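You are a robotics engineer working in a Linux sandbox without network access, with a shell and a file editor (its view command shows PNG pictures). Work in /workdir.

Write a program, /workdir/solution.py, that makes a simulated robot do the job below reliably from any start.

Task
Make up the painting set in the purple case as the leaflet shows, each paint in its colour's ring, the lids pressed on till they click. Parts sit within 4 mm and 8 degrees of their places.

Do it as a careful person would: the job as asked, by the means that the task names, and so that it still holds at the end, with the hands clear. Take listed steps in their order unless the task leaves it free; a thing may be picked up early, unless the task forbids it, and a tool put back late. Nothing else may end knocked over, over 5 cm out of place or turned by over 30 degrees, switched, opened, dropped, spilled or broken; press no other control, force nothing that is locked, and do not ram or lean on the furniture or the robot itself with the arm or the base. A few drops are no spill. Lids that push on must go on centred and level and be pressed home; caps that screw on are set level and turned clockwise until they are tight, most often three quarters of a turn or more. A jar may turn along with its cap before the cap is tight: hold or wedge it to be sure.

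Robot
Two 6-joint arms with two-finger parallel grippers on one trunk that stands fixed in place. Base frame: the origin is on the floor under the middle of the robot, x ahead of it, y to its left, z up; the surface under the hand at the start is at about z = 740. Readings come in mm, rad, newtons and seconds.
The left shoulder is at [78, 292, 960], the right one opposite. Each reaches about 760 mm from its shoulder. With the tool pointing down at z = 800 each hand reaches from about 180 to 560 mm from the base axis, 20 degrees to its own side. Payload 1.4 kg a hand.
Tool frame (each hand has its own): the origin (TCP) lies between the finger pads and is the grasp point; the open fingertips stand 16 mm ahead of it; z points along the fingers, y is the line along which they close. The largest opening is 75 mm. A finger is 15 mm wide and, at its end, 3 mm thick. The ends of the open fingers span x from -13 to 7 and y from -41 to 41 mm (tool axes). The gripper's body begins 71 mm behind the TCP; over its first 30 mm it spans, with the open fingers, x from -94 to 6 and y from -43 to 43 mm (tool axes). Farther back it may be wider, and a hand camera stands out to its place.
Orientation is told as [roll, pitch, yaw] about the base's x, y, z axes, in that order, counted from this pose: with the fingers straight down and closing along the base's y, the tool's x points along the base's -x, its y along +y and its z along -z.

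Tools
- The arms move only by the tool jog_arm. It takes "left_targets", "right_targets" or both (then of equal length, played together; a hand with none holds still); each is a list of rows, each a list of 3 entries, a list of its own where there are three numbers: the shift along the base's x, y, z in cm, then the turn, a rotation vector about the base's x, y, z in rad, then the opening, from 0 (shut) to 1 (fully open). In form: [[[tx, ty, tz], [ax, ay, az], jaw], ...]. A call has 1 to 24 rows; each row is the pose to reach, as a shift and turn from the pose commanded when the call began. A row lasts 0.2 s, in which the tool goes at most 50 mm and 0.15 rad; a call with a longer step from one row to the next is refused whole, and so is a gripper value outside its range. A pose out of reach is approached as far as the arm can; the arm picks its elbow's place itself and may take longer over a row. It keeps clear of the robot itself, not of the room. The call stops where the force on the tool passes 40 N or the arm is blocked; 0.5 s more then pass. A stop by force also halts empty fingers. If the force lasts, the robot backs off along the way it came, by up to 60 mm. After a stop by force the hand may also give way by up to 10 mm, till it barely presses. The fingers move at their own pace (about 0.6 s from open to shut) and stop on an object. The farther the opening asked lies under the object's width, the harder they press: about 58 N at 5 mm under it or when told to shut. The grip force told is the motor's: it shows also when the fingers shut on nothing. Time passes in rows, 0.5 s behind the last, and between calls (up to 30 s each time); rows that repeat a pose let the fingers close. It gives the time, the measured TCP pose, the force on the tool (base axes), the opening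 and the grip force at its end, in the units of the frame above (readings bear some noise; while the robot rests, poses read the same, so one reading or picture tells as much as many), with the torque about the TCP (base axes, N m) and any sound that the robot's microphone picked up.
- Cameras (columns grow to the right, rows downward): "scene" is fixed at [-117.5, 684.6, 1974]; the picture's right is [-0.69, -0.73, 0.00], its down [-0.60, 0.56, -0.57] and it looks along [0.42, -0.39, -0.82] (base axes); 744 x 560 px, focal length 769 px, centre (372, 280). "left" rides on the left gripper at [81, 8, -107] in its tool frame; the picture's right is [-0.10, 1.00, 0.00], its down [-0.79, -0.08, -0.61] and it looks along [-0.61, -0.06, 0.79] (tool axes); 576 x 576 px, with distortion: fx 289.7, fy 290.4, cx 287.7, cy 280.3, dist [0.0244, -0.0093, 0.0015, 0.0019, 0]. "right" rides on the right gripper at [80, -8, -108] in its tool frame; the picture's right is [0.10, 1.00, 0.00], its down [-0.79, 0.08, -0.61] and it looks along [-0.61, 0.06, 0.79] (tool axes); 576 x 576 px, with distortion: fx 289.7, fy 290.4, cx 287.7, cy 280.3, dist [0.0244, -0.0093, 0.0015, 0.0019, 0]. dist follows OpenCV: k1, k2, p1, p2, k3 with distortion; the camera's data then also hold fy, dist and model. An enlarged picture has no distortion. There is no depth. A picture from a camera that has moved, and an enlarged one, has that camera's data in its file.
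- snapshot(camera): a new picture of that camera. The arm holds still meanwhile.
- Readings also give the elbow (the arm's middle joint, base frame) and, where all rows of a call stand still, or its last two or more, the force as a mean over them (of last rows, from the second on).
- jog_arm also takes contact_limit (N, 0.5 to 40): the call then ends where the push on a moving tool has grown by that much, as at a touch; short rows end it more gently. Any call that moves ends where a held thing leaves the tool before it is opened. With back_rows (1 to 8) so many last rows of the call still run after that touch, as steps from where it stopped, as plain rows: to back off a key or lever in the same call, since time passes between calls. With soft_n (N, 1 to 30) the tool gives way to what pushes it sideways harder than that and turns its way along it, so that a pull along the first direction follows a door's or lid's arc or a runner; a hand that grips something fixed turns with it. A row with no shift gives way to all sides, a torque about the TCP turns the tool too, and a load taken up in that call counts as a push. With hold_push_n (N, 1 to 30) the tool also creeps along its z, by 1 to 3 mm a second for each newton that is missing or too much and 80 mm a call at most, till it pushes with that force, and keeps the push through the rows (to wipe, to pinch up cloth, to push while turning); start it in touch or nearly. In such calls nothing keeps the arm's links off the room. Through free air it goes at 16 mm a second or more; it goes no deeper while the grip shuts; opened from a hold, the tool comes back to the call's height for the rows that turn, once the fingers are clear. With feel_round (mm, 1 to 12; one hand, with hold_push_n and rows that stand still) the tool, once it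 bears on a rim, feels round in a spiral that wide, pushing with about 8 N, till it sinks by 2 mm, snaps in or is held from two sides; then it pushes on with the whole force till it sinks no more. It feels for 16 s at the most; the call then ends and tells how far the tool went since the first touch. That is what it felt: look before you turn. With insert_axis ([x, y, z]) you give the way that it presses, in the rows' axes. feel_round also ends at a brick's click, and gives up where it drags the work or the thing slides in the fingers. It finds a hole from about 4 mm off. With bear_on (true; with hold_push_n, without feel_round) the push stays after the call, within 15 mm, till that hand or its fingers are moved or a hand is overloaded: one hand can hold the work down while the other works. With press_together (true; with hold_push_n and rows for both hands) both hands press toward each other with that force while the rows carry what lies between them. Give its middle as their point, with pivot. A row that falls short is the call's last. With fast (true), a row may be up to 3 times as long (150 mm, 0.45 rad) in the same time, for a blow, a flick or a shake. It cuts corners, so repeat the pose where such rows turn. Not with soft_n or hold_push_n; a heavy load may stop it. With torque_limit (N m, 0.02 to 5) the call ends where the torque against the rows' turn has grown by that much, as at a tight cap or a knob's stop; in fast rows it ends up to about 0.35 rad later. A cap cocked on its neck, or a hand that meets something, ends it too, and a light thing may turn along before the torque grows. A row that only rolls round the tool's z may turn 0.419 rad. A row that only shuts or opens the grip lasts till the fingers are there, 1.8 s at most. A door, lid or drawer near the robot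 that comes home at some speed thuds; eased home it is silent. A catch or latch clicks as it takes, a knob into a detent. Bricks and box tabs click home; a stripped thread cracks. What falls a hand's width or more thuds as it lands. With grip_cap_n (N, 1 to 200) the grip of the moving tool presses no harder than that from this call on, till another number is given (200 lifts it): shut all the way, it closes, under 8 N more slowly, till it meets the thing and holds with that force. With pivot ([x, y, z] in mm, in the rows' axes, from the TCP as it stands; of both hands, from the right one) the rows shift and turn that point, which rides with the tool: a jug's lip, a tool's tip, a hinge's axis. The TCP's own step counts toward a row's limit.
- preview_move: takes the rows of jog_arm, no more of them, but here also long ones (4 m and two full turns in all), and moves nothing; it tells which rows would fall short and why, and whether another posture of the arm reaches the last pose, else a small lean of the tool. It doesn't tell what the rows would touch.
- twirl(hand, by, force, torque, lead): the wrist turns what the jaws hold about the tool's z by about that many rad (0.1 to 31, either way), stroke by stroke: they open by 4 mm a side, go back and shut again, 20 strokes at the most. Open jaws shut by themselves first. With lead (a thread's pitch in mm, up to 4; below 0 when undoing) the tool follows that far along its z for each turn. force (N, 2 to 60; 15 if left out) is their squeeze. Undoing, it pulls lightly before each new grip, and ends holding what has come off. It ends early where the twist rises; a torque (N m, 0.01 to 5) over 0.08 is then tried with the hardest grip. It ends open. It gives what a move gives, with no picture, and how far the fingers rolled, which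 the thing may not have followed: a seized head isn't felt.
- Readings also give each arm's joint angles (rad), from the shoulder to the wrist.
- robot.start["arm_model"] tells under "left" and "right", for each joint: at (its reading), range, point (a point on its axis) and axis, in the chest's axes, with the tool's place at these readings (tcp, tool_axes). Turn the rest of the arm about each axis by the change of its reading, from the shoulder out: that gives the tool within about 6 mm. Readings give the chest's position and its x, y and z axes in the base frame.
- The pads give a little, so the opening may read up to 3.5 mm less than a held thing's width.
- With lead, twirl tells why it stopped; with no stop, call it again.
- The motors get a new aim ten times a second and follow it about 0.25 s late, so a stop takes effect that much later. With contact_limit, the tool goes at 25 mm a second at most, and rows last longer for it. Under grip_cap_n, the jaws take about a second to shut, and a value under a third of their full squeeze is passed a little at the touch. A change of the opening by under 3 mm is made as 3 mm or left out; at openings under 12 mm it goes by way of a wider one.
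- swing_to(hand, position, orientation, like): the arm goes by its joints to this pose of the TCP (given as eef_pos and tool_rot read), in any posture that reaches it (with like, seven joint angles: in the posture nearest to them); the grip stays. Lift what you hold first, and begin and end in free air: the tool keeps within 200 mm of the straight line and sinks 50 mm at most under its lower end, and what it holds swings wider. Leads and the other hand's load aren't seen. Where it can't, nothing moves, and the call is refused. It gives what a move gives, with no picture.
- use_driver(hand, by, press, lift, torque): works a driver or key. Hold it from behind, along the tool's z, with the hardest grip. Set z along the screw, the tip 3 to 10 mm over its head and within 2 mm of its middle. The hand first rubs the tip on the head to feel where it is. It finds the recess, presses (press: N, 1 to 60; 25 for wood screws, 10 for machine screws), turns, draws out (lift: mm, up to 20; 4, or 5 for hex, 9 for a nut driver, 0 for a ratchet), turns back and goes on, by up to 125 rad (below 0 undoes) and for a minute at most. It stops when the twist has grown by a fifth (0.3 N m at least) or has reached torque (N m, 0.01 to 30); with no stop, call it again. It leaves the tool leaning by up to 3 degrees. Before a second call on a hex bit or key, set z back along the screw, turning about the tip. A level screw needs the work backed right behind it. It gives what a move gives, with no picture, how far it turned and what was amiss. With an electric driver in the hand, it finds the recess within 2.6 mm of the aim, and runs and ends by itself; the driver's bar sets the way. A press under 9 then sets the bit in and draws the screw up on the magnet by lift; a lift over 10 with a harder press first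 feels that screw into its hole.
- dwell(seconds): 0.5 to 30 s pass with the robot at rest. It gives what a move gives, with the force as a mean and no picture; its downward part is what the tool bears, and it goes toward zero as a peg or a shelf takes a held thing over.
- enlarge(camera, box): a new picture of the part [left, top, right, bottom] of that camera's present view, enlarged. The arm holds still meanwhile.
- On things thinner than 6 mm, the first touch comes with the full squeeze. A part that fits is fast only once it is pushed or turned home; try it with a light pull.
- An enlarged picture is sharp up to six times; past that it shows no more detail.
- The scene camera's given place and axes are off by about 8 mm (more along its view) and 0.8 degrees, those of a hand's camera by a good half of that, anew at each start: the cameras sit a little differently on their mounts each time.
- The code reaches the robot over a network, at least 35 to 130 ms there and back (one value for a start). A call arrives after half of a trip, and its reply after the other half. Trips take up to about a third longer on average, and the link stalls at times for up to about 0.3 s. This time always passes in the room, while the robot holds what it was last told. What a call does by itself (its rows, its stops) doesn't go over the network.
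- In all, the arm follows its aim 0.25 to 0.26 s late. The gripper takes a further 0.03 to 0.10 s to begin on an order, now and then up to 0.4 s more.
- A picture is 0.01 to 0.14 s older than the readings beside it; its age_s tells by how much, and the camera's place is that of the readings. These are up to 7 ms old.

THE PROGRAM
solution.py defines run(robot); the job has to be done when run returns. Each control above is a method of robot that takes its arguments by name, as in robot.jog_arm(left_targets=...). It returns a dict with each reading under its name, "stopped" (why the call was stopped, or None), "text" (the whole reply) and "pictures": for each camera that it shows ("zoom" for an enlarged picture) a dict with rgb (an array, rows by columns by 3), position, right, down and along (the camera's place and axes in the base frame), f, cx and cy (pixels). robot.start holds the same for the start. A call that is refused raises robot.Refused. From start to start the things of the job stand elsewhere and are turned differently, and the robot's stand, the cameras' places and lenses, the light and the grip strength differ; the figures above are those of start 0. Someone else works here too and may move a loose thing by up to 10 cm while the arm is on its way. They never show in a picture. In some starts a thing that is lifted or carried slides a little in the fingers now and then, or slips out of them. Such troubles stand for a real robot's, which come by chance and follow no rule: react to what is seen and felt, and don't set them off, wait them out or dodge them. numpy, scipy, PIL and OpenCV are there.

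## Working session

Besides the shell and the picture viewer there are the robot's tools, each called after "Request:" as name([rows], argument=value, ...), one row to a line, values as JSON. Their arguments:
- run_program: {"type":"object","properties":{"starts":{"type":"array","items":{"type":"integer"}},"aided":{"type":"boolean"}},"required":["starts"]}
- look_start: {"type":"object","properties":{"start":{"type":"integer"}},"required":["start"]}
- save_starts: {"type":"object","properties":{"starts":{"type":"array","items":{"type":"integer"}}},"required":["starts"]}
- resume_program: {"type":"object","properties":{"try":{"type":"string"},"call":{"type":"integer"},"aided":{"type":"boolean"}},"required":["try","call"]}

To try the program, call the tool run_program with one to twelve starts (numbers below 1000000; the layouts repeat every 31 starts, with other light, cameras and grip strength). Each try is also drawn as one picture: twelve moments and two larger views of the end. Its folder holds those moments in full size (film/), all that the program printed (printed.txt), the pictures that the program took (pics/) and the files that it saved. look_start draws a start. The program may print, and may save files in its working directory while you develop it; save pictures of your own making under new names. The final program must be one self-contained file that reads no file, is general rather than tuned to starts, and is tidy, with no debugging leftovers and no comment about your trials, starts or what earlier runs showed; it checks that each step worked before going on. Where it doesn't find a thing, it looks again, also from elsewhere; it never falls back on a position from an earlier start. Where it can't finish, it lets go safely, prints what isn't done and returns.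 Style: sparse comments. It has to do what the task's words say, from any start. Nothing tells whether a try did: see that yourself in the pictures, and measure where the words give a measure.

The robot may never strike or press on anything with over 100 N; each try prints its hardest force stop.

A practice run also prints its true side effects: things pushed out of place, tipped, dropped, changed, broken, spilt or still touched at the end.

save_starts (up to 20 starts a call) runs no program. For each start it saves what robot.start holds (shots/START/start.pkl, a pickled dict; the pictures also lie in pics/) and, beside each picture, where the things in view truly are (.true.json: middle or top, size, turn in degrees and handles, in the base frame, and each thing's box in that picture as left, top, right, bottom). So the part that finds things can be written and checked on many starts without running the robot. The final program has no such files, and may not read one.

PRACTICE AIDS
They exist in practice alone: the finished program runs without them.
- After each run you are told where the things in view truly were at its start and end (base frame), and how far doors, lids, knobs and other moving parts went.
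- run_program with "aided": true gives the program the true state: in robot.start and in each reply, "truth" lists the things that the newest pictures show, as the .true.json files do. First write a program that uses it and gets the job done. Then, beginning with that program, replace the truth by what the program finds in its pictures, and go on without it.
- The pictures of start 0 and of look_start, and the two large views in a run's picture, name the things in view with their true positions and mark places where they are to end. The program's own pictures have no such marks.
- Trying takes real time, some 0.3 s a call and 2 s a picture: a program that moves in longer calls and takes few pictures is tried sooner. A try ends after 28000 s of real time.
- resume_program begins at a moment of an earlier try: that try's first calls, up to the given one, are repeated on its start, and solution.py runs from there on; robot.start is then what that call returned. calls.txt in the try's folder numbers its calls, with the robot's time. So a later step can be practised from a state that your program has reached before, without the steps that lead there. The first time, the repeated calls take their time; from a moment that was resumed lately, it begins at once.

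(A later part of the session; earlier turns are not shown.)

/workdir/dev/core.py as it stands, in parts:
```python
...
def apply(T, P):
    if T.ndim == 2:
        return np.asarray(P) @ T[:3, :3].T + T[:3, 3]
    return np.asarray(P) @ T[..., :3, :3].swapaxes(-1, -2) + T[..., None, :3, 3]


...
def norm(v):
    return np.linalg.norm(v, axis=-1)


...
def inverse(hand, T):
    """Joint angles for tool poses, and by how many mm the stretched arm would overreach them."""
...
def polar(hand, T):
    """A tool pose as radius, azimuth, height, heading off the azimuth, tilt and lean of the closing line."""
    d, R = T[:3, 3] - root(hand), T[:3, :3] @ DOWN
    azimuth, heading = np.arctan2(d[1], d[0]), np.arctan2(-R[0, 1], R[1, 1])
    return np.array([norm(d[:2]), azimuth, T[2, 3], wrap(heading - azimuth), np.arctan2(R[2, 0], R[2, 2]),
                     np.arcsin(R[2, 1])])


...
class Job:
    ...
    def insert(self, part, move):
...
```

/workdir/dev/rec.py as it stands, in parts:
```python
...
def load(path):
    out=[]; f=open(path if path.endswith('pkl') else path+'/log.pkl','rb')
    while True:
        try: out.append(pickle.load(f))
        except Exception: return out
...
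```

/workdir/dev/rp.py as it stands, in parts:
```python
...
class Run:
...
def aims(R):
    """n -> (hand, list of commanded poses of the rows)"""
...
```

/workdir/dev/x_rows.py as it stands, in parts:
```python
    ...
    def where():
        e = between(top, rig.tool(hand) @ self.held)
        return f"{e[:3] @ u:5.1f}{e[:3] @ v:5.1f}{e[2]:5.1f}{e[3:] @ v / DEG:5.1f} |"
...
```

```bash
cd /workdir && cat > dev/by2.py <<'E'
import sys,re,collections; sys.path.insert(0,'/workdir/dev')
from rp import *
hit,free=pickle.load(open('/tmp/body.pkl','rb'))
M=np.diag([1,-1,1,1.]); mir=lambda h,T: T if h=='left' else M@T@M
T=np.array([mir(*a) for a in hit]); F=np.array([mir(*a) for a in free])
def boxd(P,b):
    d=np.stack([P[...,0]-b[0],abs(P[...,1])-b[1],np.maximum(P[...,2]-b[2],b[3]-P[...,2])],-1)
    return norm(d.clip(0))+d.max(-1).clip(None,0)
def cyl(P,c):
    d=np.stack([norm(P[...,:2]-[60,300])-c[0],P[...,2]-c[1]],-1)
    return norm(d.clip(0))+d.max(-1).clip(None,0)
S0=np.array([[-20,45,-80,30],[-20,-45,-80,30],[-70,45,-80,30],[-70,-45,-80,30],[80,8,-115,35],[-44,0,-140,50],[0,25,0,15],[0,-25,0,15],[40,0,-130,30],[-30,30,-40,20],[-30,-30,-40,20]],float)
def gaps(T,x):
    S=x[6:].reshape(-1,4); P=apply(T,S[:,:3])
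    return np.stack([boxd(P,x[:4])-S[:,3],cyl(P,x[4:6])-S[:,3]],1)
x0=np.r_[162,440,860,795,50,1000,S0.ravel()]
def res(x): return np.r_[gaps(T,x).min((1,2)),gaps(F,x).min((1,2)).clip(None,0),0.03*(x-x0),x[0]-162]
x=x0
for sc in (20,8,3,1.5): x=least_squares(res,x,loss='cauchy',f_scale=sc).x
print(x[:6]); g=gaps(T,x); r=g.min((1,2)); w=g.reshape(len(T),-1).argmin(1)
S=x[6:].reshape(-1,4)
for i,s in enumerate(S): print(s,(w==i).sum(),(w==i+len(S)).sum())
print(np.percentile(r,[0,1,5,25,50,75,90,95,99]),np.percentile(gaps(F,x).min((1,2)),[0,1,5]))
for t,e in sorted(zip(T,r),key=lambda a:-a[1]):
    if e>6: c=polar('left',t); q=inverse('left',t)[0]; print(round(e),t[:3,3],c[[0,3,4,5]]*[1,57.3,57.3,57.3],np.round(q,2).tolist())
pickle.dump(x,open('/tmp/bx.pkl','wb'))
E
python3 dev/by2.py | head -130
```

```text
[ 145.7  422.   849.9  801.2   43.  1003.6]
[ -7.7  43.5 -55.5  41.9] 99 9
[ -1.6 -51.5 -53.5  32.7] 144 16
[-70.5  46.8 -65.8  40.4] 28 3
[-84.2 -50.6 -61.5  33. ] 96 2
[  89.5    9.3 -121.9   33. ] 128 56
[ -39.5    1.  -184.6   51.4] 12 0
[ 2.6 39.9  6.7 26.7] 93 9
[  2.8 -39.5   8.2  25.6] 122 5
[  26.     3.9 -132.7   30.5] 7 2
[-48.4  61.1  -9.2   3.6] 5 0
[-32.9 -28.3 -55.6  56. ] 50 4
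[-22.9 -15.   -5.4  -1.3   0.    1.3   3.5   5.7  13.6] [-5.4 -3.7  1.2]
65 [107.  -32.1 949.5] [335.4  78.4  12.9   0. ] [1.41, 0.24, 1.66, 1.2, 1.79, 1.35]
58 [168.   94.4 954.3] [232.2 -94.6 -43.3   0. ] [1.67, 0.18, 2.07, 1.32, 2.21, -0.92]
55 [142.   15.4 938.8] [296.2  87.9  41.6   0. ] [1.55, 0.19, 1.83, 1.31, 2.27, 1.86]
46 [149.   91.1 933.8] [227.1 -93.3 -32.3  10.4] [1.73, -0.02, 2.25, 1.06, 2.14, -0.97]
35 [118.  129.  916.4] [180.5 -72.7 -26.7   0. ] [1.71, 0.07, 2.19, 1.22, 1.9, -0.74]
21 [142.  212.3 926.5] [120.  -52.3 -34.5  29.3] [1.54, 0.07, 2.32, 1.34, 2.1, 0.13]
20 [107.   29.  920.1] [275.  -43.1   1.2  26.2] [1.71, -0.03, 2.17, 0.77, 1.97, -0.49]
15 [117.   19.7 906.9] [286.1  94.5  16.  -12.6] [1.4, -0.1, 2.21, 0.84, 1.87, 1.68]
14 [110.  383.3 912.7] [ 97.2  -2.7 -18.8 -25.8] [-1.32, -0.02, 2.31, 1.33, 1.28, -0.48]
14 [173.  329.9 941.6] [116.9  19.7   7.6  -1.7] [-0.35, -0.59, 2.38, 1.22, 1.58, 0.26]
13 [180.  242.5 952.4] [133.1  -5.9  13.7   0. ] [0.45, -0.62, 2.34, 1.17, 1.55, -0.1]
12 [127.  -37.4 895.3] [344.   82.8  42.8   0. ] [1.61, 0.36, 1.8, 1.08, 2.31, 1.72]
11 [198.   74.3 852.4] [264.5 -98.2  16.2   0. ] [1.01, 0.11, 2.22, 0.86, 1.29, -1.73]
11 [166.  275.4 901.8] [108.8  24.3 -18.7  -4.9] [-0.03, -0.11, 2.36, 1.2, 1.44, 0.13]
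10 [303.  151.1 821.3] [ 285.  -127.8  -44.7    0. ] [1.09, 0.34, 2.59, 0.1, 2.34, -1.73]
9 [157.  199.4 896.9] [139.8  65.2  22.8   0. ] [0.97, -0.58, 2.55, 1.06, 1.95, 1.28]
9 [201.  218.6 882.5] [ 162.8 -112.5  -28.9    0. ] [1.28, -0.21, 2.61, 0.94, 2.04, -1.16]
9 [193.  472.  829.2] [217.4 -21.4  29.3   0. ] [-1.0, -0.3, 2.75, 0.23, 1.35, -0.41]
8 [183.  259.6 909.9] [129.5 -67.4   1.7   0. ] [0.56, -0.48, 2.46, 1.14, 1.55, -0.93]
8 [198.   -4.5 885.4] [334.3 -71.9  17.2  41.2] [1.27, -0.18, 2.63, -0.08, 1.57, -1.24]
8 [170.  547.7 745.2] [ 271.1 -113.2  -38.9   35.9] [-0.58, 0.83, 2.79, -0.98, 2.34, -1.38]
8 [212.  245.7 842.4] [161.4 -37.1  22.5   0. ] [0.25, -0.5, 2.75, 0.59, 1.31, -0.7]
8 [212.  308.1 842.8] [152.2  47.4  24.1  -2.5] [0.07, -0.58, 2.79, 0.65, 1.88, 0.91]
7 [209.  121.3 855.7] [232.6 -74.8  39.8  19.3] [0.54, -0.3, 2.69, 0.47, 0.86, -1.65]
7 [215.  344.2 848.4] [161.2 -72.9  41.8   0. ] [-0.77, -0.22, 2.63, 0.9, 0.86, -1.83]
7 [127.  176.9 891.5] [140.2  57.7  26.6   0. ] [1.31, -0.63, 2.6, 1.01, 2.01, 1.21]
7 [189.   39.8 875.6] [290.4 -97.7  19.3  10.3] [1.04, 0.02, 2.22, 0.79, 1.21, -1.78]
7 [206.   65.4 828.6] [276.3 -77.3  13.4 -20.5] [0.99, 0.49, 1.88, 1.08, 1.27, -1.38]
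7 [176.  457.1 789. ] [195.3   0.5  12.   -0.3] [-0.94, 0.01, 2.66, 0.26, 1.57, 0.0]
7 [218.  189.1 836.4] [193.  -35.   25.2   0. ] [0.51, -0.35, 2.72, 0.44, 1.29, -0.67]
7 [275.  450.4 767.3] [262.4 119.7  -1.8   0. ] [-0.79, 0.29, 2.48, 0.36, 1.54, 1.91]
6 [207.  236.8 836.1] [160.   59.9  17.1  -1.8] [0.43, -0.39, 2.71, 0.65, 1.82, 1.05]
6 [291.  -32.6 767.8] [404.9 -47.6  -2.1  41.7] [1.26, 0.72, 2.01, 0.03, 2.2, -0.64]
6 [181.  310.5 777.4] [121.5 -28.5 -33.1   0. ] [0.17, 0.59, 2.32, 0.8, 1.7, -0.2]
6 [205.   12.4 845.2] [322.1 -94.6  21.3  11.6] [1.03, 0.18, 2.2, 0.63, 1.17, -1.74]
6 [208.  423.9 839.5] [193.   94.2  28.9   0. ] [-0.49, -0.06, 2.48, 0.88, 2.05, 1.89]
6 [165.  367.5 745.3] [124.8 -15.6 -32.2  26.5] [-0.22, 0.78, 2.26, 0.74, 1.91, 0.33]
```

```bash
cd /workdir && cat > dev/by3.py <<'E'
import sys,re,collections; sys.path.insert(0,'/workdir/dev')
from rp import *
hit,free=pickle.load(open('/tmp/body.pkl','rb'))
M=np.diag([1,-1,1,1.]); mir=lambda h,T: T if h=='left' else M@T@M
T=np.array([mir(*a) for a in hit]); F=np.array([mir(*a) for a in free])
T=T[(T[:,2,3]<900)&(inverse('left',T)[0][:,2]<2.62)]; print(len(T))
def balls(x):
    S=x[2:].reshape(-1,4); return np.r_[S,S[:-2]*[1,-1,1,1]]
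def need(T,x):
    S=balls(x); P=apply(T,S[:,:3]); r=S[:,3]
    o=np.hypot((abs(P[...,1])-440).clip(0),(abs(P[...,2]-828)-32).clip(0))
    a=162+r*(1-(o/r)**4)
    o=np.hypot(abs(P[...,1])-300,(P[...,2]-x[1]).clip(0)); R=x[0]+r
    b=60+np.sqrt((R*R-o*o).clip(0))-3*(o-R).clip(0)
    return np.stack([a,b],1)-P[:,None,:,0]
x0=np.r_[60,1000,0,40,7,12, -5,50,-55,22, -80,50,-62,20, -40,40,-40,20, 88,9,-121,22, -40,0,-185,35.]
def res(x):
    r=need(T,x).max((1,2)); return np.r_[np.where(r<0,3*r,r),need(F,x).max((1,2)).clip(0),0.1*(x-x0)]
x=x0
for sc in (20,8,5): x=least_squares(res,x,loss='soft_l1',f_scale=sc).x
print(x[:2]); x=x.round(); g=need(T,x); r=g.max((1,2)); w=g.reshape(len(T),-1).argmax(1); S=balls(x)
for i,s in enumerate(S): print(s,(w==i).sum(),(w==i+len(S)).sum())
print(np.percentile(r,[0,1,3,5,25,50,75,90,95,99]))
for t,e in sorted(zip(T,r),key=lambda a:a[1])[:14]:
    c=polar('left',t); q=inverse('left',t)[0]; print(round(e),t[:3,3],c[[0,3,4,5]]*[1,57.3,57.3,57.3],np.round(q,2).tolist())
R=Run('026_start24'); A=aims(R)
for n in (301,325,347,351,360,377,390): print(n,need(np.array(A[n][1]),x).max((1,2)).round())
R=Run('024_start28'); A=aims(R); print(need(np.array(A[109][1]),x).max((1,2)).round())
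E
python3 dev/by3.py
```

```text
624
[ 64.2 959.9]
[-3. 32.  1. 20.] 80 2
[  0.  47. -47.  19.] 66 2
[-79.  47. -66.  22.] 14 0
[-38.  23. -57.  39.] 7 0
[  89.   10. -123.   16.] 78 14
[ -30.    9. -172.   46.] 17 0
[ -3. -32.   1.  20.] 116 1
[  0. -47. -47.  19.] 116 2
[-79. -47. -66.  22.] 87 1
[-38. -23. -57.  39.] 20 1
[-170.3   -9.3   -4.7   -3.3   -0.5    1.6    4.8    9.2   12.8   36.9]
-170 [127.  -37.4 895.3] [344.   82.8  42.8   0. ] [1.61, 0.36, 1.8, 1.08, 2.31, 1.72]
-18 [201.  218.6 882.5] [ 162.8 -112.5  -28.9    0. ] [1.28, -0.21, 2.61, 0.94, 2.04, -1.16]
-17 [245.  151.4 758.3] [237.3  -4.2 -27.9  41. ] [0.93, 1.0, 1.67, 1.17, 2.08, 0.56]
-13 [178.  252.2 748.9] [127.3 -22.7 -39.2 -45.1] [0.34, 1.04, 1.95, 1.13, 1.34, -0.86]
-11 [193.  358.5 887.9] [145.3   8.8  -3.2   7.7] [-0.35, -0.17, 2.38, 1.02, 1.69, 0.23]
-10 [217.  393.6 846.8] [182.8 103.3  -3.3   0. ] [-0.83, -0.21, 2.58, 0.77, 1.51, 1.51]
-9 [157.  199.4 896.9] [139.8  65.2  22.8   0. ] [0.97, -0.58, 2.55, 1.06, 1.95, 1.28]
-9 [234.  158.9 768.1] [224.   93.1  58.1  43.3] [1.02, 1.03, 1.7, 1.46, 2.27, 1.95]
-8 [205.   12.4 845.2] [322.1 -94.6  21.3  11.6] [1.03, 0.18, 2.2, 0.63, 1.17, -1.74]
-8 [203.  131.4 747.8] [221.1  79.   -9.4  22.7] [0.67, 0.68, 2.09, 0.8, 1.56, 1.22]
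-7 [183.  222.2 750.1] [145.6 -98.4  52.2 -48.4] [0.24, 0.98, 1.98, 1.26, 1.05, -1.93]
-7 [250.   99.7 808.4] [276.  -19.9   2.4  42.4] [1.22, 0.45, 2.23, 0.47, 2.31, 0.05]
-7 [127.  176.9 891.5] [140.2  57.7  26.6   0. ] [1.31, -0.63, 2.6, 1.01, 2.01, 1.21]
-6 [303.  151.1 821.3] [ 285.  -127.8  -44.7    0. ] [1.09, 0.34, 2.59, 0.1, 2.34, -1.73]
301 [ 2.  7. 11. 16. 19. 19. 18. 17. 17. 19. 20. 21. 21. 21.]
325 [-271. -266. -265. -266. -259. -247. -236. -200. -147. -106.  -75.  -53.  -37.  -26.  -19.  -14.  -10.   -8.   -5.   -3.   -2.    0.    2.    3.]
347 [ 5.  6.  7.  6.  5.  5.  7.  9. 10. 11. 11.]
351 [9. 9. 8. 9. 9. 7.]
360 [-266. -261. -263. -243. -178.  -94.  -47.  -24.  -13.   -7.   -3.    0.    3.    5.    5.    5.    4.    4.    7.    8.    9.   10.   10.]
377 [-388. -330. -240.  -88.  -46.    9.   23.   24.   24.   21.   24.   24.   24.   26.   27.   28.   29.   29.]
390 [24. 27. 30. 33. 35. 36. 36. 36. 37. 38. 39. 39. 40.]
[-120. -100.  -89.  -79.  -72.  -66.  -54.  -42.  -31.  -19.   -5.   -2.   -2.    1.    3.    4.    5.    5.]
```

```bash
cd /workdir; ls; ls dev src; wc -l src/*; cat src/10_base.py src/15_shapes.py src/20_view.py
```

```text
cache
dev
pics
runs
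shots
solution.py
src
start0
dev:
__pycache__
bm.py
bm2.py
bs.py
bs2.py
build.py
bv.py
bx.py
by.py
by2.py
by3.py
c1.py
c2.py
c3.py
c4.py
c5.py
c6.py
c7.py
cal.pkl
cam.py
cl.py
common.py
core.py
cr.py
d1.py
drv.py
ds.py
e1.py
e2.py
e3.py
e4.py
e5.py
e6.py
e7.py
eb.py
ed.py
ed_.py
ef.py
f1.py
far.py
ff.py
fing.pkl
g1.py
gs.py
head.py
ih.py
ih2.py
ih3.py
k1.py
k2.py
k3.py
kin.py
l1.py
l2.py
l3.py
l4.py
l5.py
l6.py
l7.py
lf.py
lim.py
lw.py
ly.py
m1.py
m2.py
m3.py
m4.py
m5.py
mkshapes.py
mont.py
nn.sh
oor.py
p1.py
p2.py
p3.py
p4.py
p5.py
pb.py
pf.py
pf2.py
pk.py
plot.py
pockets.pkl
pp.py
q1.py
rec.py
rp.py
sl.py
src_018
src_022
src_024
src_025
src_026
src_old
st.py
st2.py
sv.py
tail.py
tm.py
tr.py
x_body.py
x_drag.py
x_rows.py
z1.py
z2.py
z3.py

src:
10_base.py
15_shapes.py
20_view.py
30_case.py
35_gripper.py
36_parts.py
40_arm.py
50_rig.py
55_world.py
57_plan.py
60_sight.py
70_job.py
   124 src/10_base.py
    30 src/15_shapes.py
   152 src/20_view.py
   145 src/30_case.py
    75 src/35_gripper.py
   358 src/36_parts.py
   165 src/40_arm.py
   189 src/50_rig.py
   187 src/55_world.py
   229 src/57_plan.py
   215 src/60_sight.py
   483 src/70_job.py
  2352 total
import contextlib
import copy
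import itertools

import numpy as np
import cv2
from scipy.optimize import least_squares
from scipy.spatial.transform import Rotation

TABLE = 740.0
SIDE = {"left": 1.0, "right": -1.0}
DOWN = np.diag([-1.0, 1.0, -1.0])
DEG = np.pi / 180
UP = np.array([0.0, 0.0, 1.0])


def turn(axis, a):
    R = np.zeros(np.shape(a) + (3, 3))
    i, j = (axis + 1) % 3, (axis + 2) % 3
    R[..., axis, axis] = 1
    R[..., i, i] = R[..., j, j] = np.cos(a)
    R[..., j, i], R[..., i, j] = np.sin(a), -np.sin(a)
    return R


def rx(a):
    return turn(0, a)


def ry(a):
    return turn(1, a)


def rz(a):
    return turn(2, a)


def expm(v):
    return cv2.Rodrigues(np.asarray(v, float))[0]


def logm(R):
    return Rotation.from_matrix(R).as_rotvec()


def vec(*parts):
    return np.stack(np.broadcast_arrays(*parts), -1).astype(float)


def pose(p=(0, 0, 0), R=np.eye(3)):
    T = np.zeros(np.broadcast_shapes(np.shape(p)[:-1], R.shape[:-2]) + (4, 4))
    T[..., :3, :3], T[..., :3, 3], T[..., 3, 3] = R, p, 1
    return T


def flat(x, y, yaw=0.0, z=TABLE):
    return pose(vec(x, y, z), rz(yaw))


def raised(T, dz):
    return pose(vec(0, 0, dz)) @ T


def inv(T):
    R = T[..., :3, :3].swapaxes(-1, -2)
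    return pose(-(R @ T[..., :3, 3:])[..., 0], R)


def apply(T, P):
    if T.ndim == 2:
        return np.asarray(P) @ T[:3, :3].T + T[:3, 3]
    return np.asarray(P) @ T[..., :3, :3].swapaxes(-1, -2) + T[..., None, :3, 3]


def nudged(T, x):
    """T shifted by x[:3] and turned about its own origin by x[3:], both in the outer frame."""
    return pose(T[:3, 3] + x[:3], expm(x[3:]) @ T[:3, :3])


def between(A, B):
    return np.r_[B[:3, 3] - A[:3, 3], logm(B[:3, :3] @ A[:3, :3].T)]


def yaw_of(T):
    return np.arctan2(T[..., 1, 0] - T[..., 0, 1], T[..., 0, 0] + T[..., 1, 1])


def wrap(a, period=2 * np.pi):
    return (a + period / 2) % period - period / 2


def norm(v):
    return np.linalg.norm(v, axis=-1)


def unit(v):
    return v / (norm(v)[..., None] + 1e-12)


def lifted(P, z):
    return np.c_[P, np.broadcast_to(z, len(P))]


def circle(r, n=48):
    a = np.arange(n) * 2 * np.pi / n
    return r * np.c_[np.cos(a), np.sin(a)]


def resample(P, step):
    Q = np.r_[P, P[:1]]
    s = np.r_[0, np.cumsum(norm(np.diff(Q, axis=0)))]
    t = np.linspace(0, s[-1], int(round(s[-1] / step)), endpoint=False)
    return np.c_[np.interp(t, s, Q[:, 0]), np.interp(t, s, Q[:, 1])]


def outward(P):
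    t = unit(np.roll(P, -1, 0) - np.roll(P, 1, 0))
    return np.c_[t[:, 1], -t[:, 0]]


def outline(text):
    return np.array(text.split(), float).reshape(-1, 2) / 10


# Outlines about their middles, as x y pairs in tenths of a millimetre.
POCKETS = {
    "star": """-4 234 -13 230 -20 223 -60 154 -87 125 -123 106 -206 88 -222 77 -224 72 -224 63 -215 45 -165 -11
        -146 -46 -140 -85 -146 -169 -142 -184 -135 -191 -131 -192 -121 -191 -37 -159 2 -153 41 -160 109 -191
        124 -194 134 -193 142 -187 147 -168 139 -88 144 -49 165 -9 221 55 224 64 223 74 217 82 208 86 130
        103 90 123 62 151 18 224 6 232""",
    "butterfly": """233 187 221 196 198 206 168 210 153 210 120 200 67 172 27 175 17 173 6 164 -16 130 -24 124 -33 120
        -43 120 -47 122 -71 147 -80 152 -90 154 -100 152 -124 135 -129 133 -198 141 -238 133 -263 117 -278
        97 -287 74 -290 49 -288 35 -274 -3 -242 -41 -208 -62 -156 -78 -152 -81 -150 -85 -151 -90 -179 -126
        -184 -140 -186 -154 -184 -174 -178 -193 -169 -206 -152 -224 -140 -232 -121 -239 -96 -240 -81 -236
        -41 -217 3 -169 16 -160 34 -152 64 -152 112 -165 152 -167 181 -161 210 -142 226 -117 231 -103 229
        -68 225 -59 212 -43 186 -29 179 -23 179 -18 182 -14 211 6 234 32 239 41 259 87 263 132 262 141 250
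        169""",
    "daisy": """116 197 88 208 63 209 54 206 7 177 -3 176 -54 207 -64 208 -89 207 -103 204 -121 194 -132 185 -145
        169 -153 146 -150 96 -152 87 -160 81 -196 65 -215 48 -223 30 -228 16 -228 -14 -221 -38 -206 -58 -198
        -64 -157 -83 -154 -86 -151 -96 -153 -146 -151 -155 -137 -182 -118 -198 -90 -209 -60 -209 -46 -204 -9
        -179 1 -176 10 -180 52 -207 86 -209 96 -207 119 -197 144 -172 154 -144 150 -89 157 -83 198 -64 216
        -47 227 -19 228 11 227 21 220 40 211 51 196 64 159 80 152 87 150 96 151 151 149 161 139 178 125 192""",
    "frog": """261 8 252 31 244 44 179 106 139 181 132 188 116 199 82 209 58 208 48 205 4 181 -5 178 -15 177 -48
        188 -70 199 -104 204 -119 200 -127 195 -156 167 -161 159 -174 111 -183 93 -239 43 -248 32 -261 4
        -264 -35 -256 -69 -236 -104 -208 -132 -174 -154 -124 -175 -94 -181 -15 -187 50 -183 104 -174 156
        -157 196 -136 231 -108 248 -83 259 -61 264 -36 264 -11""",
    "heart": """-82 270 -116 262 -157 243 -192 215 -218 185 -241 146 -256 104 -264 65 -265 15 -256 -45 -239 -97 -212
        -156 -183 -203 -150 -240 -113 -274 -81 -289 -42 -293 16 -278 87 -240 156 -191 216 -138 250 -95 275
        -46 289 8 291 62 286 97 273 135 248 166 228 181 171 201 81 206 2 257 -42 269""",
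    "paw": """-64 251 -81 241 -91 230 -109 184 -128 148 -194 95 -201 88 -214 61 -218 46 -221 12 -216 -28 -206 -77
        -191 -119 -170 -153 -136 -189 -115 -204 -75 -224 -46 -232 8 -236 53 -230 91 -217 124 -195 141 -177
        170 -130 184 -104 218 -5 221 30 218 50 213 64 205 76 158 135 134 200 126 212 105 226 86 231 61 232
        27 222 18 222 -6 240 -15 245 -54 252""",
}


def given_pose(picture):
    u, _, vt = np.linalg.svd(np.array([picture["right"], picture["down"], picture["along"]]).T)
    return pose(picture["position"], u @ vt)


class View:
    """An undistorted picture. Camera poses are given apart from it, as frame-from-camera."""

    def __init__(self, picture, name=None, white=(5.44, 5.42, 5.34)):
        self.name, self.rgb, self.given = name, picture["rgb"], given_pose(picture)
        self.f = picture["f"]
        self.centre = np.array([picture["cx"], picture["cy"]]) - 0.5
        self.size = np.array(self.rgb.shape[1::-1])
        self.smooth = cv2.GaussianBlur(self.rgb.astype(np.float32), (0, 0), 0.8)
        self.log = np.log(self.smooth + 10)
        self.hidden = np.zeros(self.rgb.shape[:2], np.uint8)
        self.white = white_of(self.log[::4, ::4], white)
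        self.light = self.white.mean()

    def about(self, cam, P, radius):
        """A copy whose white has the tint of the light round a point."""
        view = copy.copy(self)
        u = self.project(cam, P + vec(*np.mgrid[-1:1:70j, -1:1:70j], 0) * radius)
        view.white = self.light + chroma(white_of(sample(self.log, u)[self.shows(u)], self.white))
        return view

    def project(self, cam, P):
        v = (np.asarray(P) - cam[:3, 3]) @ cam[:3, :3]
        return self.f * v[..., :2] / np.maximum(v[..., 2:], 1e-3) + self.centre

    def rays(self, cam, u):
        u = np.asarray(u, float)
        return np.concatenate([(u - self.centre) / self.f, np.ones(u.shape[:-1] + (1,))], -1) @ cam[:3, :3].T

    def ground(self, cam, u, z):
        d = self.rays(cam, u)
        return cam[:3, 3] + d * (z - cam[2, 3]) / np.minimum(d[..., 2:], -1e-3)

    def plan_view(self, cam, z, low, high, step):
        """The log colours on a level grid (rows along y), where they show, and the grid's points."""
        X, Y = np.meshgrid(np.arange(low[0], high[0], step), np.arange(low[1], high[1], step))
        P = vec(X, Y, z)
        u = self.project(cam, P)
        return sample(self.log, u), self.shows(u), P

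    def shows(self, u, margin=2):
        ok = ((u > margin) & (u < self.size - 1 - margin)).all(-1)
        i = np.where(ok[..., None], u, 0).astype(int)
        return ok & (self.hidden[i[..., 1], i[..., 0]] == 0)

    def hide(self, u, grow=0, mask=None):
        mask = self.hidden if mask is None else mask
        hull = cv2.convexHull(np.clip(u, -9000, 9000).round().astype(np.int32))
        cv2.fillConvexPoly(mask, hull, 1)
        if grow:
            cv2.polylines(mask, [hull], True, 1, int(2 * grow) + 1)

    def slopes(self, cam, P, n):
        """How far points move along the picture normals n per unit of their own shift."""
        v = (P - cam[:3, 3]) @ cam[:3, :3]
        g = np.c_[n, -(n * v[:, :2]).sum(1) / v[:, 2]] * self.f / v[:, 2:]
        return g @ cam[:3, :3].T

    def normals(self, cam, P, along, across):
        u = self.project(cam, P)
        t = unit(self.project(cam, P + 0.1 * along) - u)
        n = np.c_[t[:, 1], -t[:, 0]]
        side = ((self.project(cam, P + 0.1 * across) - u) * n).sum(1)
        return u, n * np.where(side < 0, -1, 1)[:, None]


def sample(image, u):
    u = np.clip(u, -1e4, 1e4).astype(np.float32)
    return cv2.remap(image, u[..., 0], u[..., 1], cv2.INTER_LINEAR, borderMode=cv2.BORDER_REPLICATE)


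def peak(g, k):
    i = np.arange(len(k))
    k = np.clip(k, 1, g.shape[1] - 2)
    a, b, c = g[i, k - 1], g[i, k], g[i, k + 1]
    return k + np.clip(0.5 * (a - c) / np.minimum(a - 2 * b + c, -1e-9), -1, 1)


def scan(view, u, n, reach, measure):
    """Along each normal, the place where a measure of the log colour rises most.

    Gives its offset in pixels, its strength and the log colours before and behind it."""
    s = np.arange(-reach - 3, reach + 3.1, 0.5)
    line, beside = u[:, None] + s[None, :, None] * n[:, None], 1.3 * n[:, None, ::-1] * [1, -1]
    values = sum(sample(view.smooth, line + k * beside) for k in (-1, 0, 1)) / 3
    logs = np.log(values + 10)
    level = measure(logs)
    step = (level[:, 6:] - level[:, :-6])[:, 3:-3]
    k = (step * (1 - 0.35 * (s[6:-6] / reach) ** 2)).argmax(1)
    i = np.arange(len(k))
    sharp = norm(values[:, 2:] - values[:, :-2])
    near = abs(np.arange(sharp.shape[1]) - (k + 5)[:, None]) <= 3
    at = peak(sharp, (sharp * near).argmax(1))
    return s[0] + 0.5 * (at + 1), step[i, k], logs[i, k], logs[i, k + 12]


def ridges(view, u, n, reach, most=4):
    """Along each normal, the offsets of the sharpest changes of colour, with weights from 0 to 1."""
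    s = np.arange(-reach - 1, reach + 1.1, 0.5)
    line, beside = u[:, None] + s[None, :, None] * n[:, None], 1.3 * n[:, None, ::-1] * [1, -1]
    values = sum(sample(view.smooth, line + k * beside) for k in (-1, 0, 1)) / 3
    sharp = norm(values[:, 2:] - values[:, :-2])
    tops = np.pad((sharp[:, 1:-1] > sharp[:, 2:]) & (sharp[:, 1:-1] >= sharp[:, :-2]), ((0, 0), (1, 1))) * sharp
    order = np.argsort(-tops, 1)[:, :most]
    strength = np.take_along_axis(tops, order, 1)
    offsets = s[0] + 0.5 * (vec(*[peak(sharp, k) for k in order.T]) + 1)
    return offsets, strength ** 2 / (strength ** 2 + 6 ** 2)


def chroma(logs):
    return logs - logs.mean(-1, keepdims=True)


def greenness(logs):
    return logs[..., 1] - (logs[..., 0] + logs[..., 2]) / 2


def table_green(logs):
    return (abs(greenness(logs) - 0.18) < 0.09) & (logs[..., 1] > logs[..., 0])


def white_of(logs, otherwise):
    """The log colour that white has in the light which falls on the table."""
    table = logs[table_green(logs) & (logs.mean(-1) > 4.3)]
    if len(table) < 1200:
        return np.array(otherwise)
    return np.percentile(table.mean(1), 65) + 0.28 + np.median(chroma(table), 0) + [0.07, -0.11, 0.04]


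def purpleness(logs):
    return np.minimum(logs[..., 0], logs[..., 2]) - logs[..., 1]


def robust_step(J, r, prior, pull, scale):
    """One reweighted least-squares step for J x = r, with a prior that pulls toward x = pull."""
    w = 1 / (1 + (r / (4 * scale)) ** 2)
    for _ in range(5):
        H = J.T @ (J * w[:, None]) / scale ** 2
        x = np.linalg.solve(H + prior, J.T @ (w * r) / scale ** 2 + prior @ pull)
        w = 1 / (1 + ((r - J @ x) / (1.5 * scale)) ** 2) ** 2
    return x, H, r - J @ x


def stiffness(mm, deg):
    return np.diag(1 / np.r_[np.broadcast_to(mm, 3), np.broadcast_to(deg, 3) * DEG] ** 2)
```

```bash
cd /workdir; cat src/35_gripper.py src/40_arm.py
```

```text
# A finger's corners in the tool frame, with y counted outward from its pad.
FINGER_BACK = np.array([[5.7, 2.7, 16.0], [5.7, 7.0, -10.5], [5.7, 24.3, -51.5]])
FINGER_PAD = np.array([[5.3, 0.2, 16.5], [-6.5, 0.1, 16.2], [-18.5, 0.1, 2.5], [-46, 1.9, -27.5]])


def on_finger(P, side, opening):
    return (np.asarray(P, float) + [0, opening / 2, 0]) * [1, side, 1]


def along_line(corners, step):
    s = np.r_[0, np.cumsum(norm(np.diff(corners, axis=0)))]
    t = np.linspace(0, s[-1], int(s[-1] / step) + 2)
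    return vec(*[np.interp(t, s, c) for c in corners.T])


def hide_gripper(view, mount, margin):
    view.hidden[:] = 0
    grow = margin * view.f / 130
    tip = np.r_[FINGER_BACK[:2], FINGER_PAD[:3]]
    base = np.r_[FINGER_BACK[1:], FINGER_PAD[2:], [[5.7, 28, -64], [-70, 2, -58], [5.7, 0, -64]]]
    for side in (-1, 1):
        for P in (tip, base):
            view.hide(view.project(mount, on_finger(P, side, view.opening)), grow)
    view.hide(view.project(mount, [[x, y, z] for y in (-66, 66) for x, z in ((6, -53), (10, -125))]), grow)


def align_fingers(view, mount, reaches):
    """Fits the camera's pose in the tool frame to the fingers' outlines; gives it and its information matrix."""
    parts = []
    for side in (-1, 1):
        for line, inward in ((FINGER_BACK, (0, -1, 0)), (FINGER_PAD, (0, 1, 0)),
                             (np.array([[5.5, 0.9, 16.4], [5.5, 1.9, 16.4]]), (0, 0, -1))):
            P = on_finger(along_line(line, 1.5 if len(line) > 2 else 0.2), side, view.opening)
            P = P[1:-1][(P[1:-1, 2] > -40) & (P[1:-1, 0] > -36)]
            parts.append((P, unit(np.gradient(P, axis=0)), np.tile(np.multiply(inward, [1, side, 1]), (len(P), 1))))
    P, along, inward = [np.concatenate(p) for p in zip(*parts)]
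    first, H = mount, None
    for reach in reaches:
        u, n = view.normals(mount, P, along, inward)
        offset, strength, _, behind = scan(view, u, n, reach, lambda c: -np.minimum(c.max(2), 4.7))
        ok = (strength > 0.2) & (abs(chroma(behind)).max(1) < 0.2)
        if ok.sum() < 40:
            return first, None
        g = view.slopes(mount, P[ok], n[ok])
        x, H, r = robust_step(-np.c_[g, np.cross(P[ok] - mount[:3, 3], g)], offset[ok], stiffness(4, 0.4),
                              between(mount, first), max(0.5, reach / 5))
        mount = nudged(mount, x)
    return mount, H / 6 if (abs(r) < 1).sum() > 0.45 * len(P) else None


def hide_arm(view, cam, frames):
    ball = np.r_[np.eye(3), -np.eye(3), unit(np.indices((2, 2, 2)).reshape(3, -1).T - 0.5)]
    joints = list(frames[:5, :3, 3]) + list(apply(frames[5], [[-44, 0, -70], [0, 0, -20]]))
    for A, B in zip(joints, joints[1:]):
        P = np.r_[A + 55 * ball, B + 55 * ball]
        if ((P - cam[:3, 3]) @ cam[:3, 2]).min() > 30:
            view.hide(view.project(cam, P))


def hand_points(mount):
    """Points on the hand's outside, and for each the way it goes along y as the fingers open."""
    finger = [along_line(line, step) for line, step in (
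        (np.r_[FINGER_BACK, [[5.7, 28, -64]]], 6), (np.array([[5.7, 0, 16.3], [5.7, 0, -40]]), 8),
        (np.array([[5.7, 2.7, 16.3], [-7, 2.7, 16.3], [-19, 5, 2.5], [-72, 20, -56]]), 6),
        (np.array([[5.7, 0, 16.3], [-7, 0, 16.3], [-19, 0, 2.5], [-72, 2, -56]]), 8))]
    finger = np.concatenate(finger)
    body = [along_line(np.array([[x, -45, z], [x, 45, z]]), 15) for x, z in ((7, -56), (7, -100), (-94, -71))]
    body.append(np.array([[-85, y, z] for y in (-35, 35) for z in (-120, -180, -240)]))
    camera = [apply(mount, along_line(np.array([[-14, -10, z], [14, -10, z]]), 7)) for z in (1, -10, -22)]
    camera.append(apply(mount, [[x, 12, z] for x in (-14, 14) for z in (1, -22)]))
    fixed = np.concatenate(body + camera)
    return (np.r_[finger, finger * [1, -1, 1], fixed],
            np.r_[np.ones(len(finger)), -np.ones(len(finger)), np.zeros(len(fixed))])


LOW = np.array([-2.58, -1.53, 0.27, -1.53, 0.06, -2.05])
HIGH = np.array([3.0, 2.05, 3.05, 1.53, 3.08, 2.05])
TOOL = np.array([44.0, 0.0, 166.3])
PARKED = np.array([-1.75, -0.5, 2.0, 1.5, np.pi / 2, 0.0])
STRAIGHT, FOLD = np.arctan2(60, 245), np.array([0, -0.489, 1, -0.511, 0, 0])
FLEX = np.array([0.0, 0.036, 0.023, 0.64, 1.25, 0.0]) * DEG


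def root(hand):
    return np.array([60.0, 300.0 * SIDE[hand], 960.0])


def links(hand, q):
    s = SIDE[hand]
    steps = [pose(root(hand), rz(-s * q[..., 0])), pose((20, 0, 0), ry(q[..., 1])), pose((0, 0, 264), ry(q[..., 2])),
             pose((-60, 0, 245), ry(q[..., 3])), pose((0, 0, 74), rx(-s * (q[..., 4] - np.pi / 2))),
             pose(R=rz(-s * q[..., 5])) @ pose(TOOL)]
    for i in range(1, 6):
        steps[i] = steps[i - 1] @ steps[i]
    return steps


def forward(hand, q):
    return links(hand, q)[-1]


def inverse(hand, T):
    """Joint angles for tool poses, and by how many mm the stretched arm would overreach them."""
    s, R = SIDE[hand], T[..., :3, :3]
    w = T[..., :3, 3] - R @ TOOL - root(hand)
    azimuth = np.arctan2(w[..., 1], w[..., 0])
    M = rz(-azimuth) @ R
    pitch, side = np.arctan2(M[..., 0, 2], M[..., 2, 2]) % (2 * np.pi), -np.arcsin(M[..., 1, 2].clip(-1, 1))
    N = rx(-side) @ ry(-pitch) @ M
    u, v = norm(w[..., :2]) - 20 - 74 * np.sin(pitch), w[..., 2] - 74 * np.cos(pitch)
    upper, fore = 264.0, np.hypot(60, 245)
    bend = np.arccos(((u * u + v * v - upper ** 2 - fore ** 2) / (2 * upper * fore)).clip(-1, 1))
    q2 = np.arctan2(u, v) - np.arctan2(fore * np.sin(bend), upper + fore * np.cos(bend))
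    q3 = bend + STRAIGHT
    q = vec(-s * azimuth, q2, q3, pitch - q2 - q3, np.pi / 2 - s * side, -s * np.arctan2(N[..., 1, 0], N[..., 0, 0]))
    return q, upper + fore - np.hypot(u, v)


def flex(hand, q):
    """How far the links' weight bends each joint beyond its reading."""
    L = links(hand, q)
    joints = [T[..., :3, 3] for T in L]
    middles = [(A + B) / 2 for A, B in zip(joints[1:4], joints[2:5])]
    middles += [(L[4] @ [0, 0, 20, 1])[..., :3], (L[5] @ [-39, 0, -96, 1])[..., :3]]
    bent = np.zeros(q.shape)
    for j in range(1, 5):
        lever = sum(w * (p - joints[j]) for p, w in zip(middles[j - 1:], (11.8, 9.8, 4.4, 3.9, 5.9)[j - 1:]))
        axis = -SIDE[hand] * L[j][..., :3, 0] if j == 4 else L[j][..., :3, 1]
        bent[..., j] = (np.cross(lever, -UP) * axis).sum(-1) / 1000 * FLEX[j]
    return bent


def crowding(T):
    """By how many mm a read tool pose must go forward for the hand to clear the robot's own body."""
    P = apply(T, [[x, y, -67] for x in (-86, 0) for y in (-55, 55)] + [[80, 0, -108]])
    beyond = (P[..., 2] - [900, 900, 900, 900, 880]).clip(0) + (abs(P[..., 1]) - 500).clip(0)
    return ([176, 176, 176, 176, 200] - 3 * beyond - P[..., 0]).max(-1).clip(0)


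def attitude(heading, tilt=0.0, lean=0.0):
    """The tool's axes: facing `heading`, the closing line leaning, the fingers tilted forward about it."""
    return rz(heading) @ rx(lean) @ ry(-tilt) @ DOWN


def polar(hand, T):
    """A tool pose as radius, azimuth, height, heading off the azimuth, tilt and lean of the closing line."""
    d, R = T[:3, 3] - root(hand), T[:3, :3] @ DOWN
    azimuth, heading = np.arctan2(d[1], d[0]), np.arctan2(-R[0, 1], R[1, 1])
    return np.array([norm(d[:2]), azimuth, T[2, 3], wrap(heading - azimuth), np.arctan2(R[2, 0], R[2, 2]),
                     np.arcsin(R[2, 1])])


def from_polar(hand, c):
    r, azimuth, z, heading, tilt, lean = np.moveaxis(c, -1, 0)
    p = vec(r * np.cos(azimuth) + root(hand)[0], r * np.sin(azimuth) + root(hand)[1], z)
    return pose(p, attitude(azimuth + heading, tilt, lean))


def sweep(hand, A, B, n):
    """Poses from A to B, straight but for keeping off the arm's base; what is level at both ends stays level."""
    c = np.linspace(polar(hand, A), polar(hand, B), n)
    d = np.linspace(A[:2, 3], B[:2, 3], n) - root(hand)[:2]
    c[:, 0], c[:, 1] = np.maximum(norm(d), min(c[0, 0], c[-1, 0], 400)), np.arctan2(d[:, 1], d[:, 0])
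    return from_polar(hand, c)


class Calibration:
    """A Kalman filter for the arms' true joint zeros, bases and camera mounts, the scene camera and the case."""
    PART = {"left": slice(0, 17), "right": slice(17, 34), "scene": slice(34, 40), "case": slice(40, 43)}

    def __init__(self, mounts):
        self.mounts = mounts
        arm = np.r_[np.array([1.8, 0.6, 0.8, 3, 2.5, 2.5]) * DEG, 24, 22, 3, 0.25 * DEG, 0.35 * DEG,
                    [4.5] * 3, [0.4 * DEG] * 3]
        self.cov = np.diag(np.r_[arm, arm, [12.0] * 3, [1.0 * DEG] * 3, 0, 0, 0] ** 2)
        self.x = np.zeros(43)
        self.x[[1, 18]], self.x[[10, 27]] = 0.65 * DEG, -1.0 * DEG

    def of(self, name, x=None):
        return (self.x if x is None else x)[self.PART[name]]

    def base(self, hand, x=None):
        return nudged(pose(root(hand)), np.r_[self.of(hand, x)[6:11], 0]) @ pose(-root(hand))

    def offsets(self, hand, q, x=None):
        return self.of(hand, x)[:6] + flex(hand, q)

    def shortfall(self, hand, q, x=None):
        """The reach, in mm, that the nearly straight arm lacks; it goes with the wrist's offset."""
        return abs(209 * self.of(hand, x)[3] * np.cos(q[..., 0]) + 2.5)

    def tool(self, hand, q, x=None):
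        q = q + self.offsets(hand, q, x)
        bend = q[..., 2] - STRAIGHT
        truly = np.sqrt(bend ** 2 + (self.shortfall(hand, q, x) / 129) ** 2 / (bend ** 2 + 0.0155))
        return self.base(hand, x) @ forward(hand, q + (truly - bend)[..., None] * FOLD)

    def joints(self, hand, T):
        """Joint readings for true tool poses, and how many mm of reach are left there."""
        q, spare = inverse(hand, inv(self.base(hand)) @ T)
        short, truly = self.shortfall(hand, q), q[..., 2] - STRAIGHT
        u = np.maximum(truly ** 2 + 0.0155, short / 64.5)
        bend = np.sqrt(np.maximum((u + np.sqrt((u ** 2 - (short / 64.5) ** 2).clip(0))) / 2 - 0.0155, 0.0144))
        q = q + (bend - truly)[..., None] * FOLD
        return q - self.offsets(hand, q), spare - np.maximum(short - 1, 1)

    def mount(self, hand, x=None):
        return nudged(self.mounts[hand], self.of(hand, x)[11:])

    def camera(self, view, x=None):
        if view.name == "scene":
            return nudged(view.given, self.of("scene", x))
        read = view.given @ inv(self.mounts[view.name])
        return self.tool(view.name, view.q, x) @ inv(forward(view.name, view.q)) @ read @ self.mount(view.name, x)

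    def case(self, x=None):
        return flat(*self.of("case", x))

    def loosen_case(self, mm):
        self.cov[40:, 40:] += np.diag([mm, mm, mm / 120]) ** 2

    def learn(self, name, predict, seen, information, noise):
        """Takes in a seen pose; gives how many spreads it lay off the prediction."""
        cov = np.linalg.inv(information + stiffness(100, 30)) + np.linalg.inv(noise)
        x = self.x
        for _ in range(3):
            T = predict(x)
            J = np.zeros((6, len(x)))
            for i in np.r_[self.PART[name], self.PART["case"]]:
                J[:, i] = between(T, predict(x + 1e-5 * (np.arange(len(x)) == i))) / 1e-5
            off = between(T, seen) + J @ (x - self.x)
            S = J @ self.cov @ J.T + cov
            surprise = np.sqrt(off @ np.linalg.solve(S, off) / 6)
            gain = self.cov @ J.T @ np.linalg.inv(S + cov * max(surprise ** 2 / 4 - 1, 0))
            x = self.x + gain @ off
        self.x, self.cov = x, self.cov - gain @ J @ self.cov
        self.cov = (self.cov + self.cov.T) / 2
        return surprise
```

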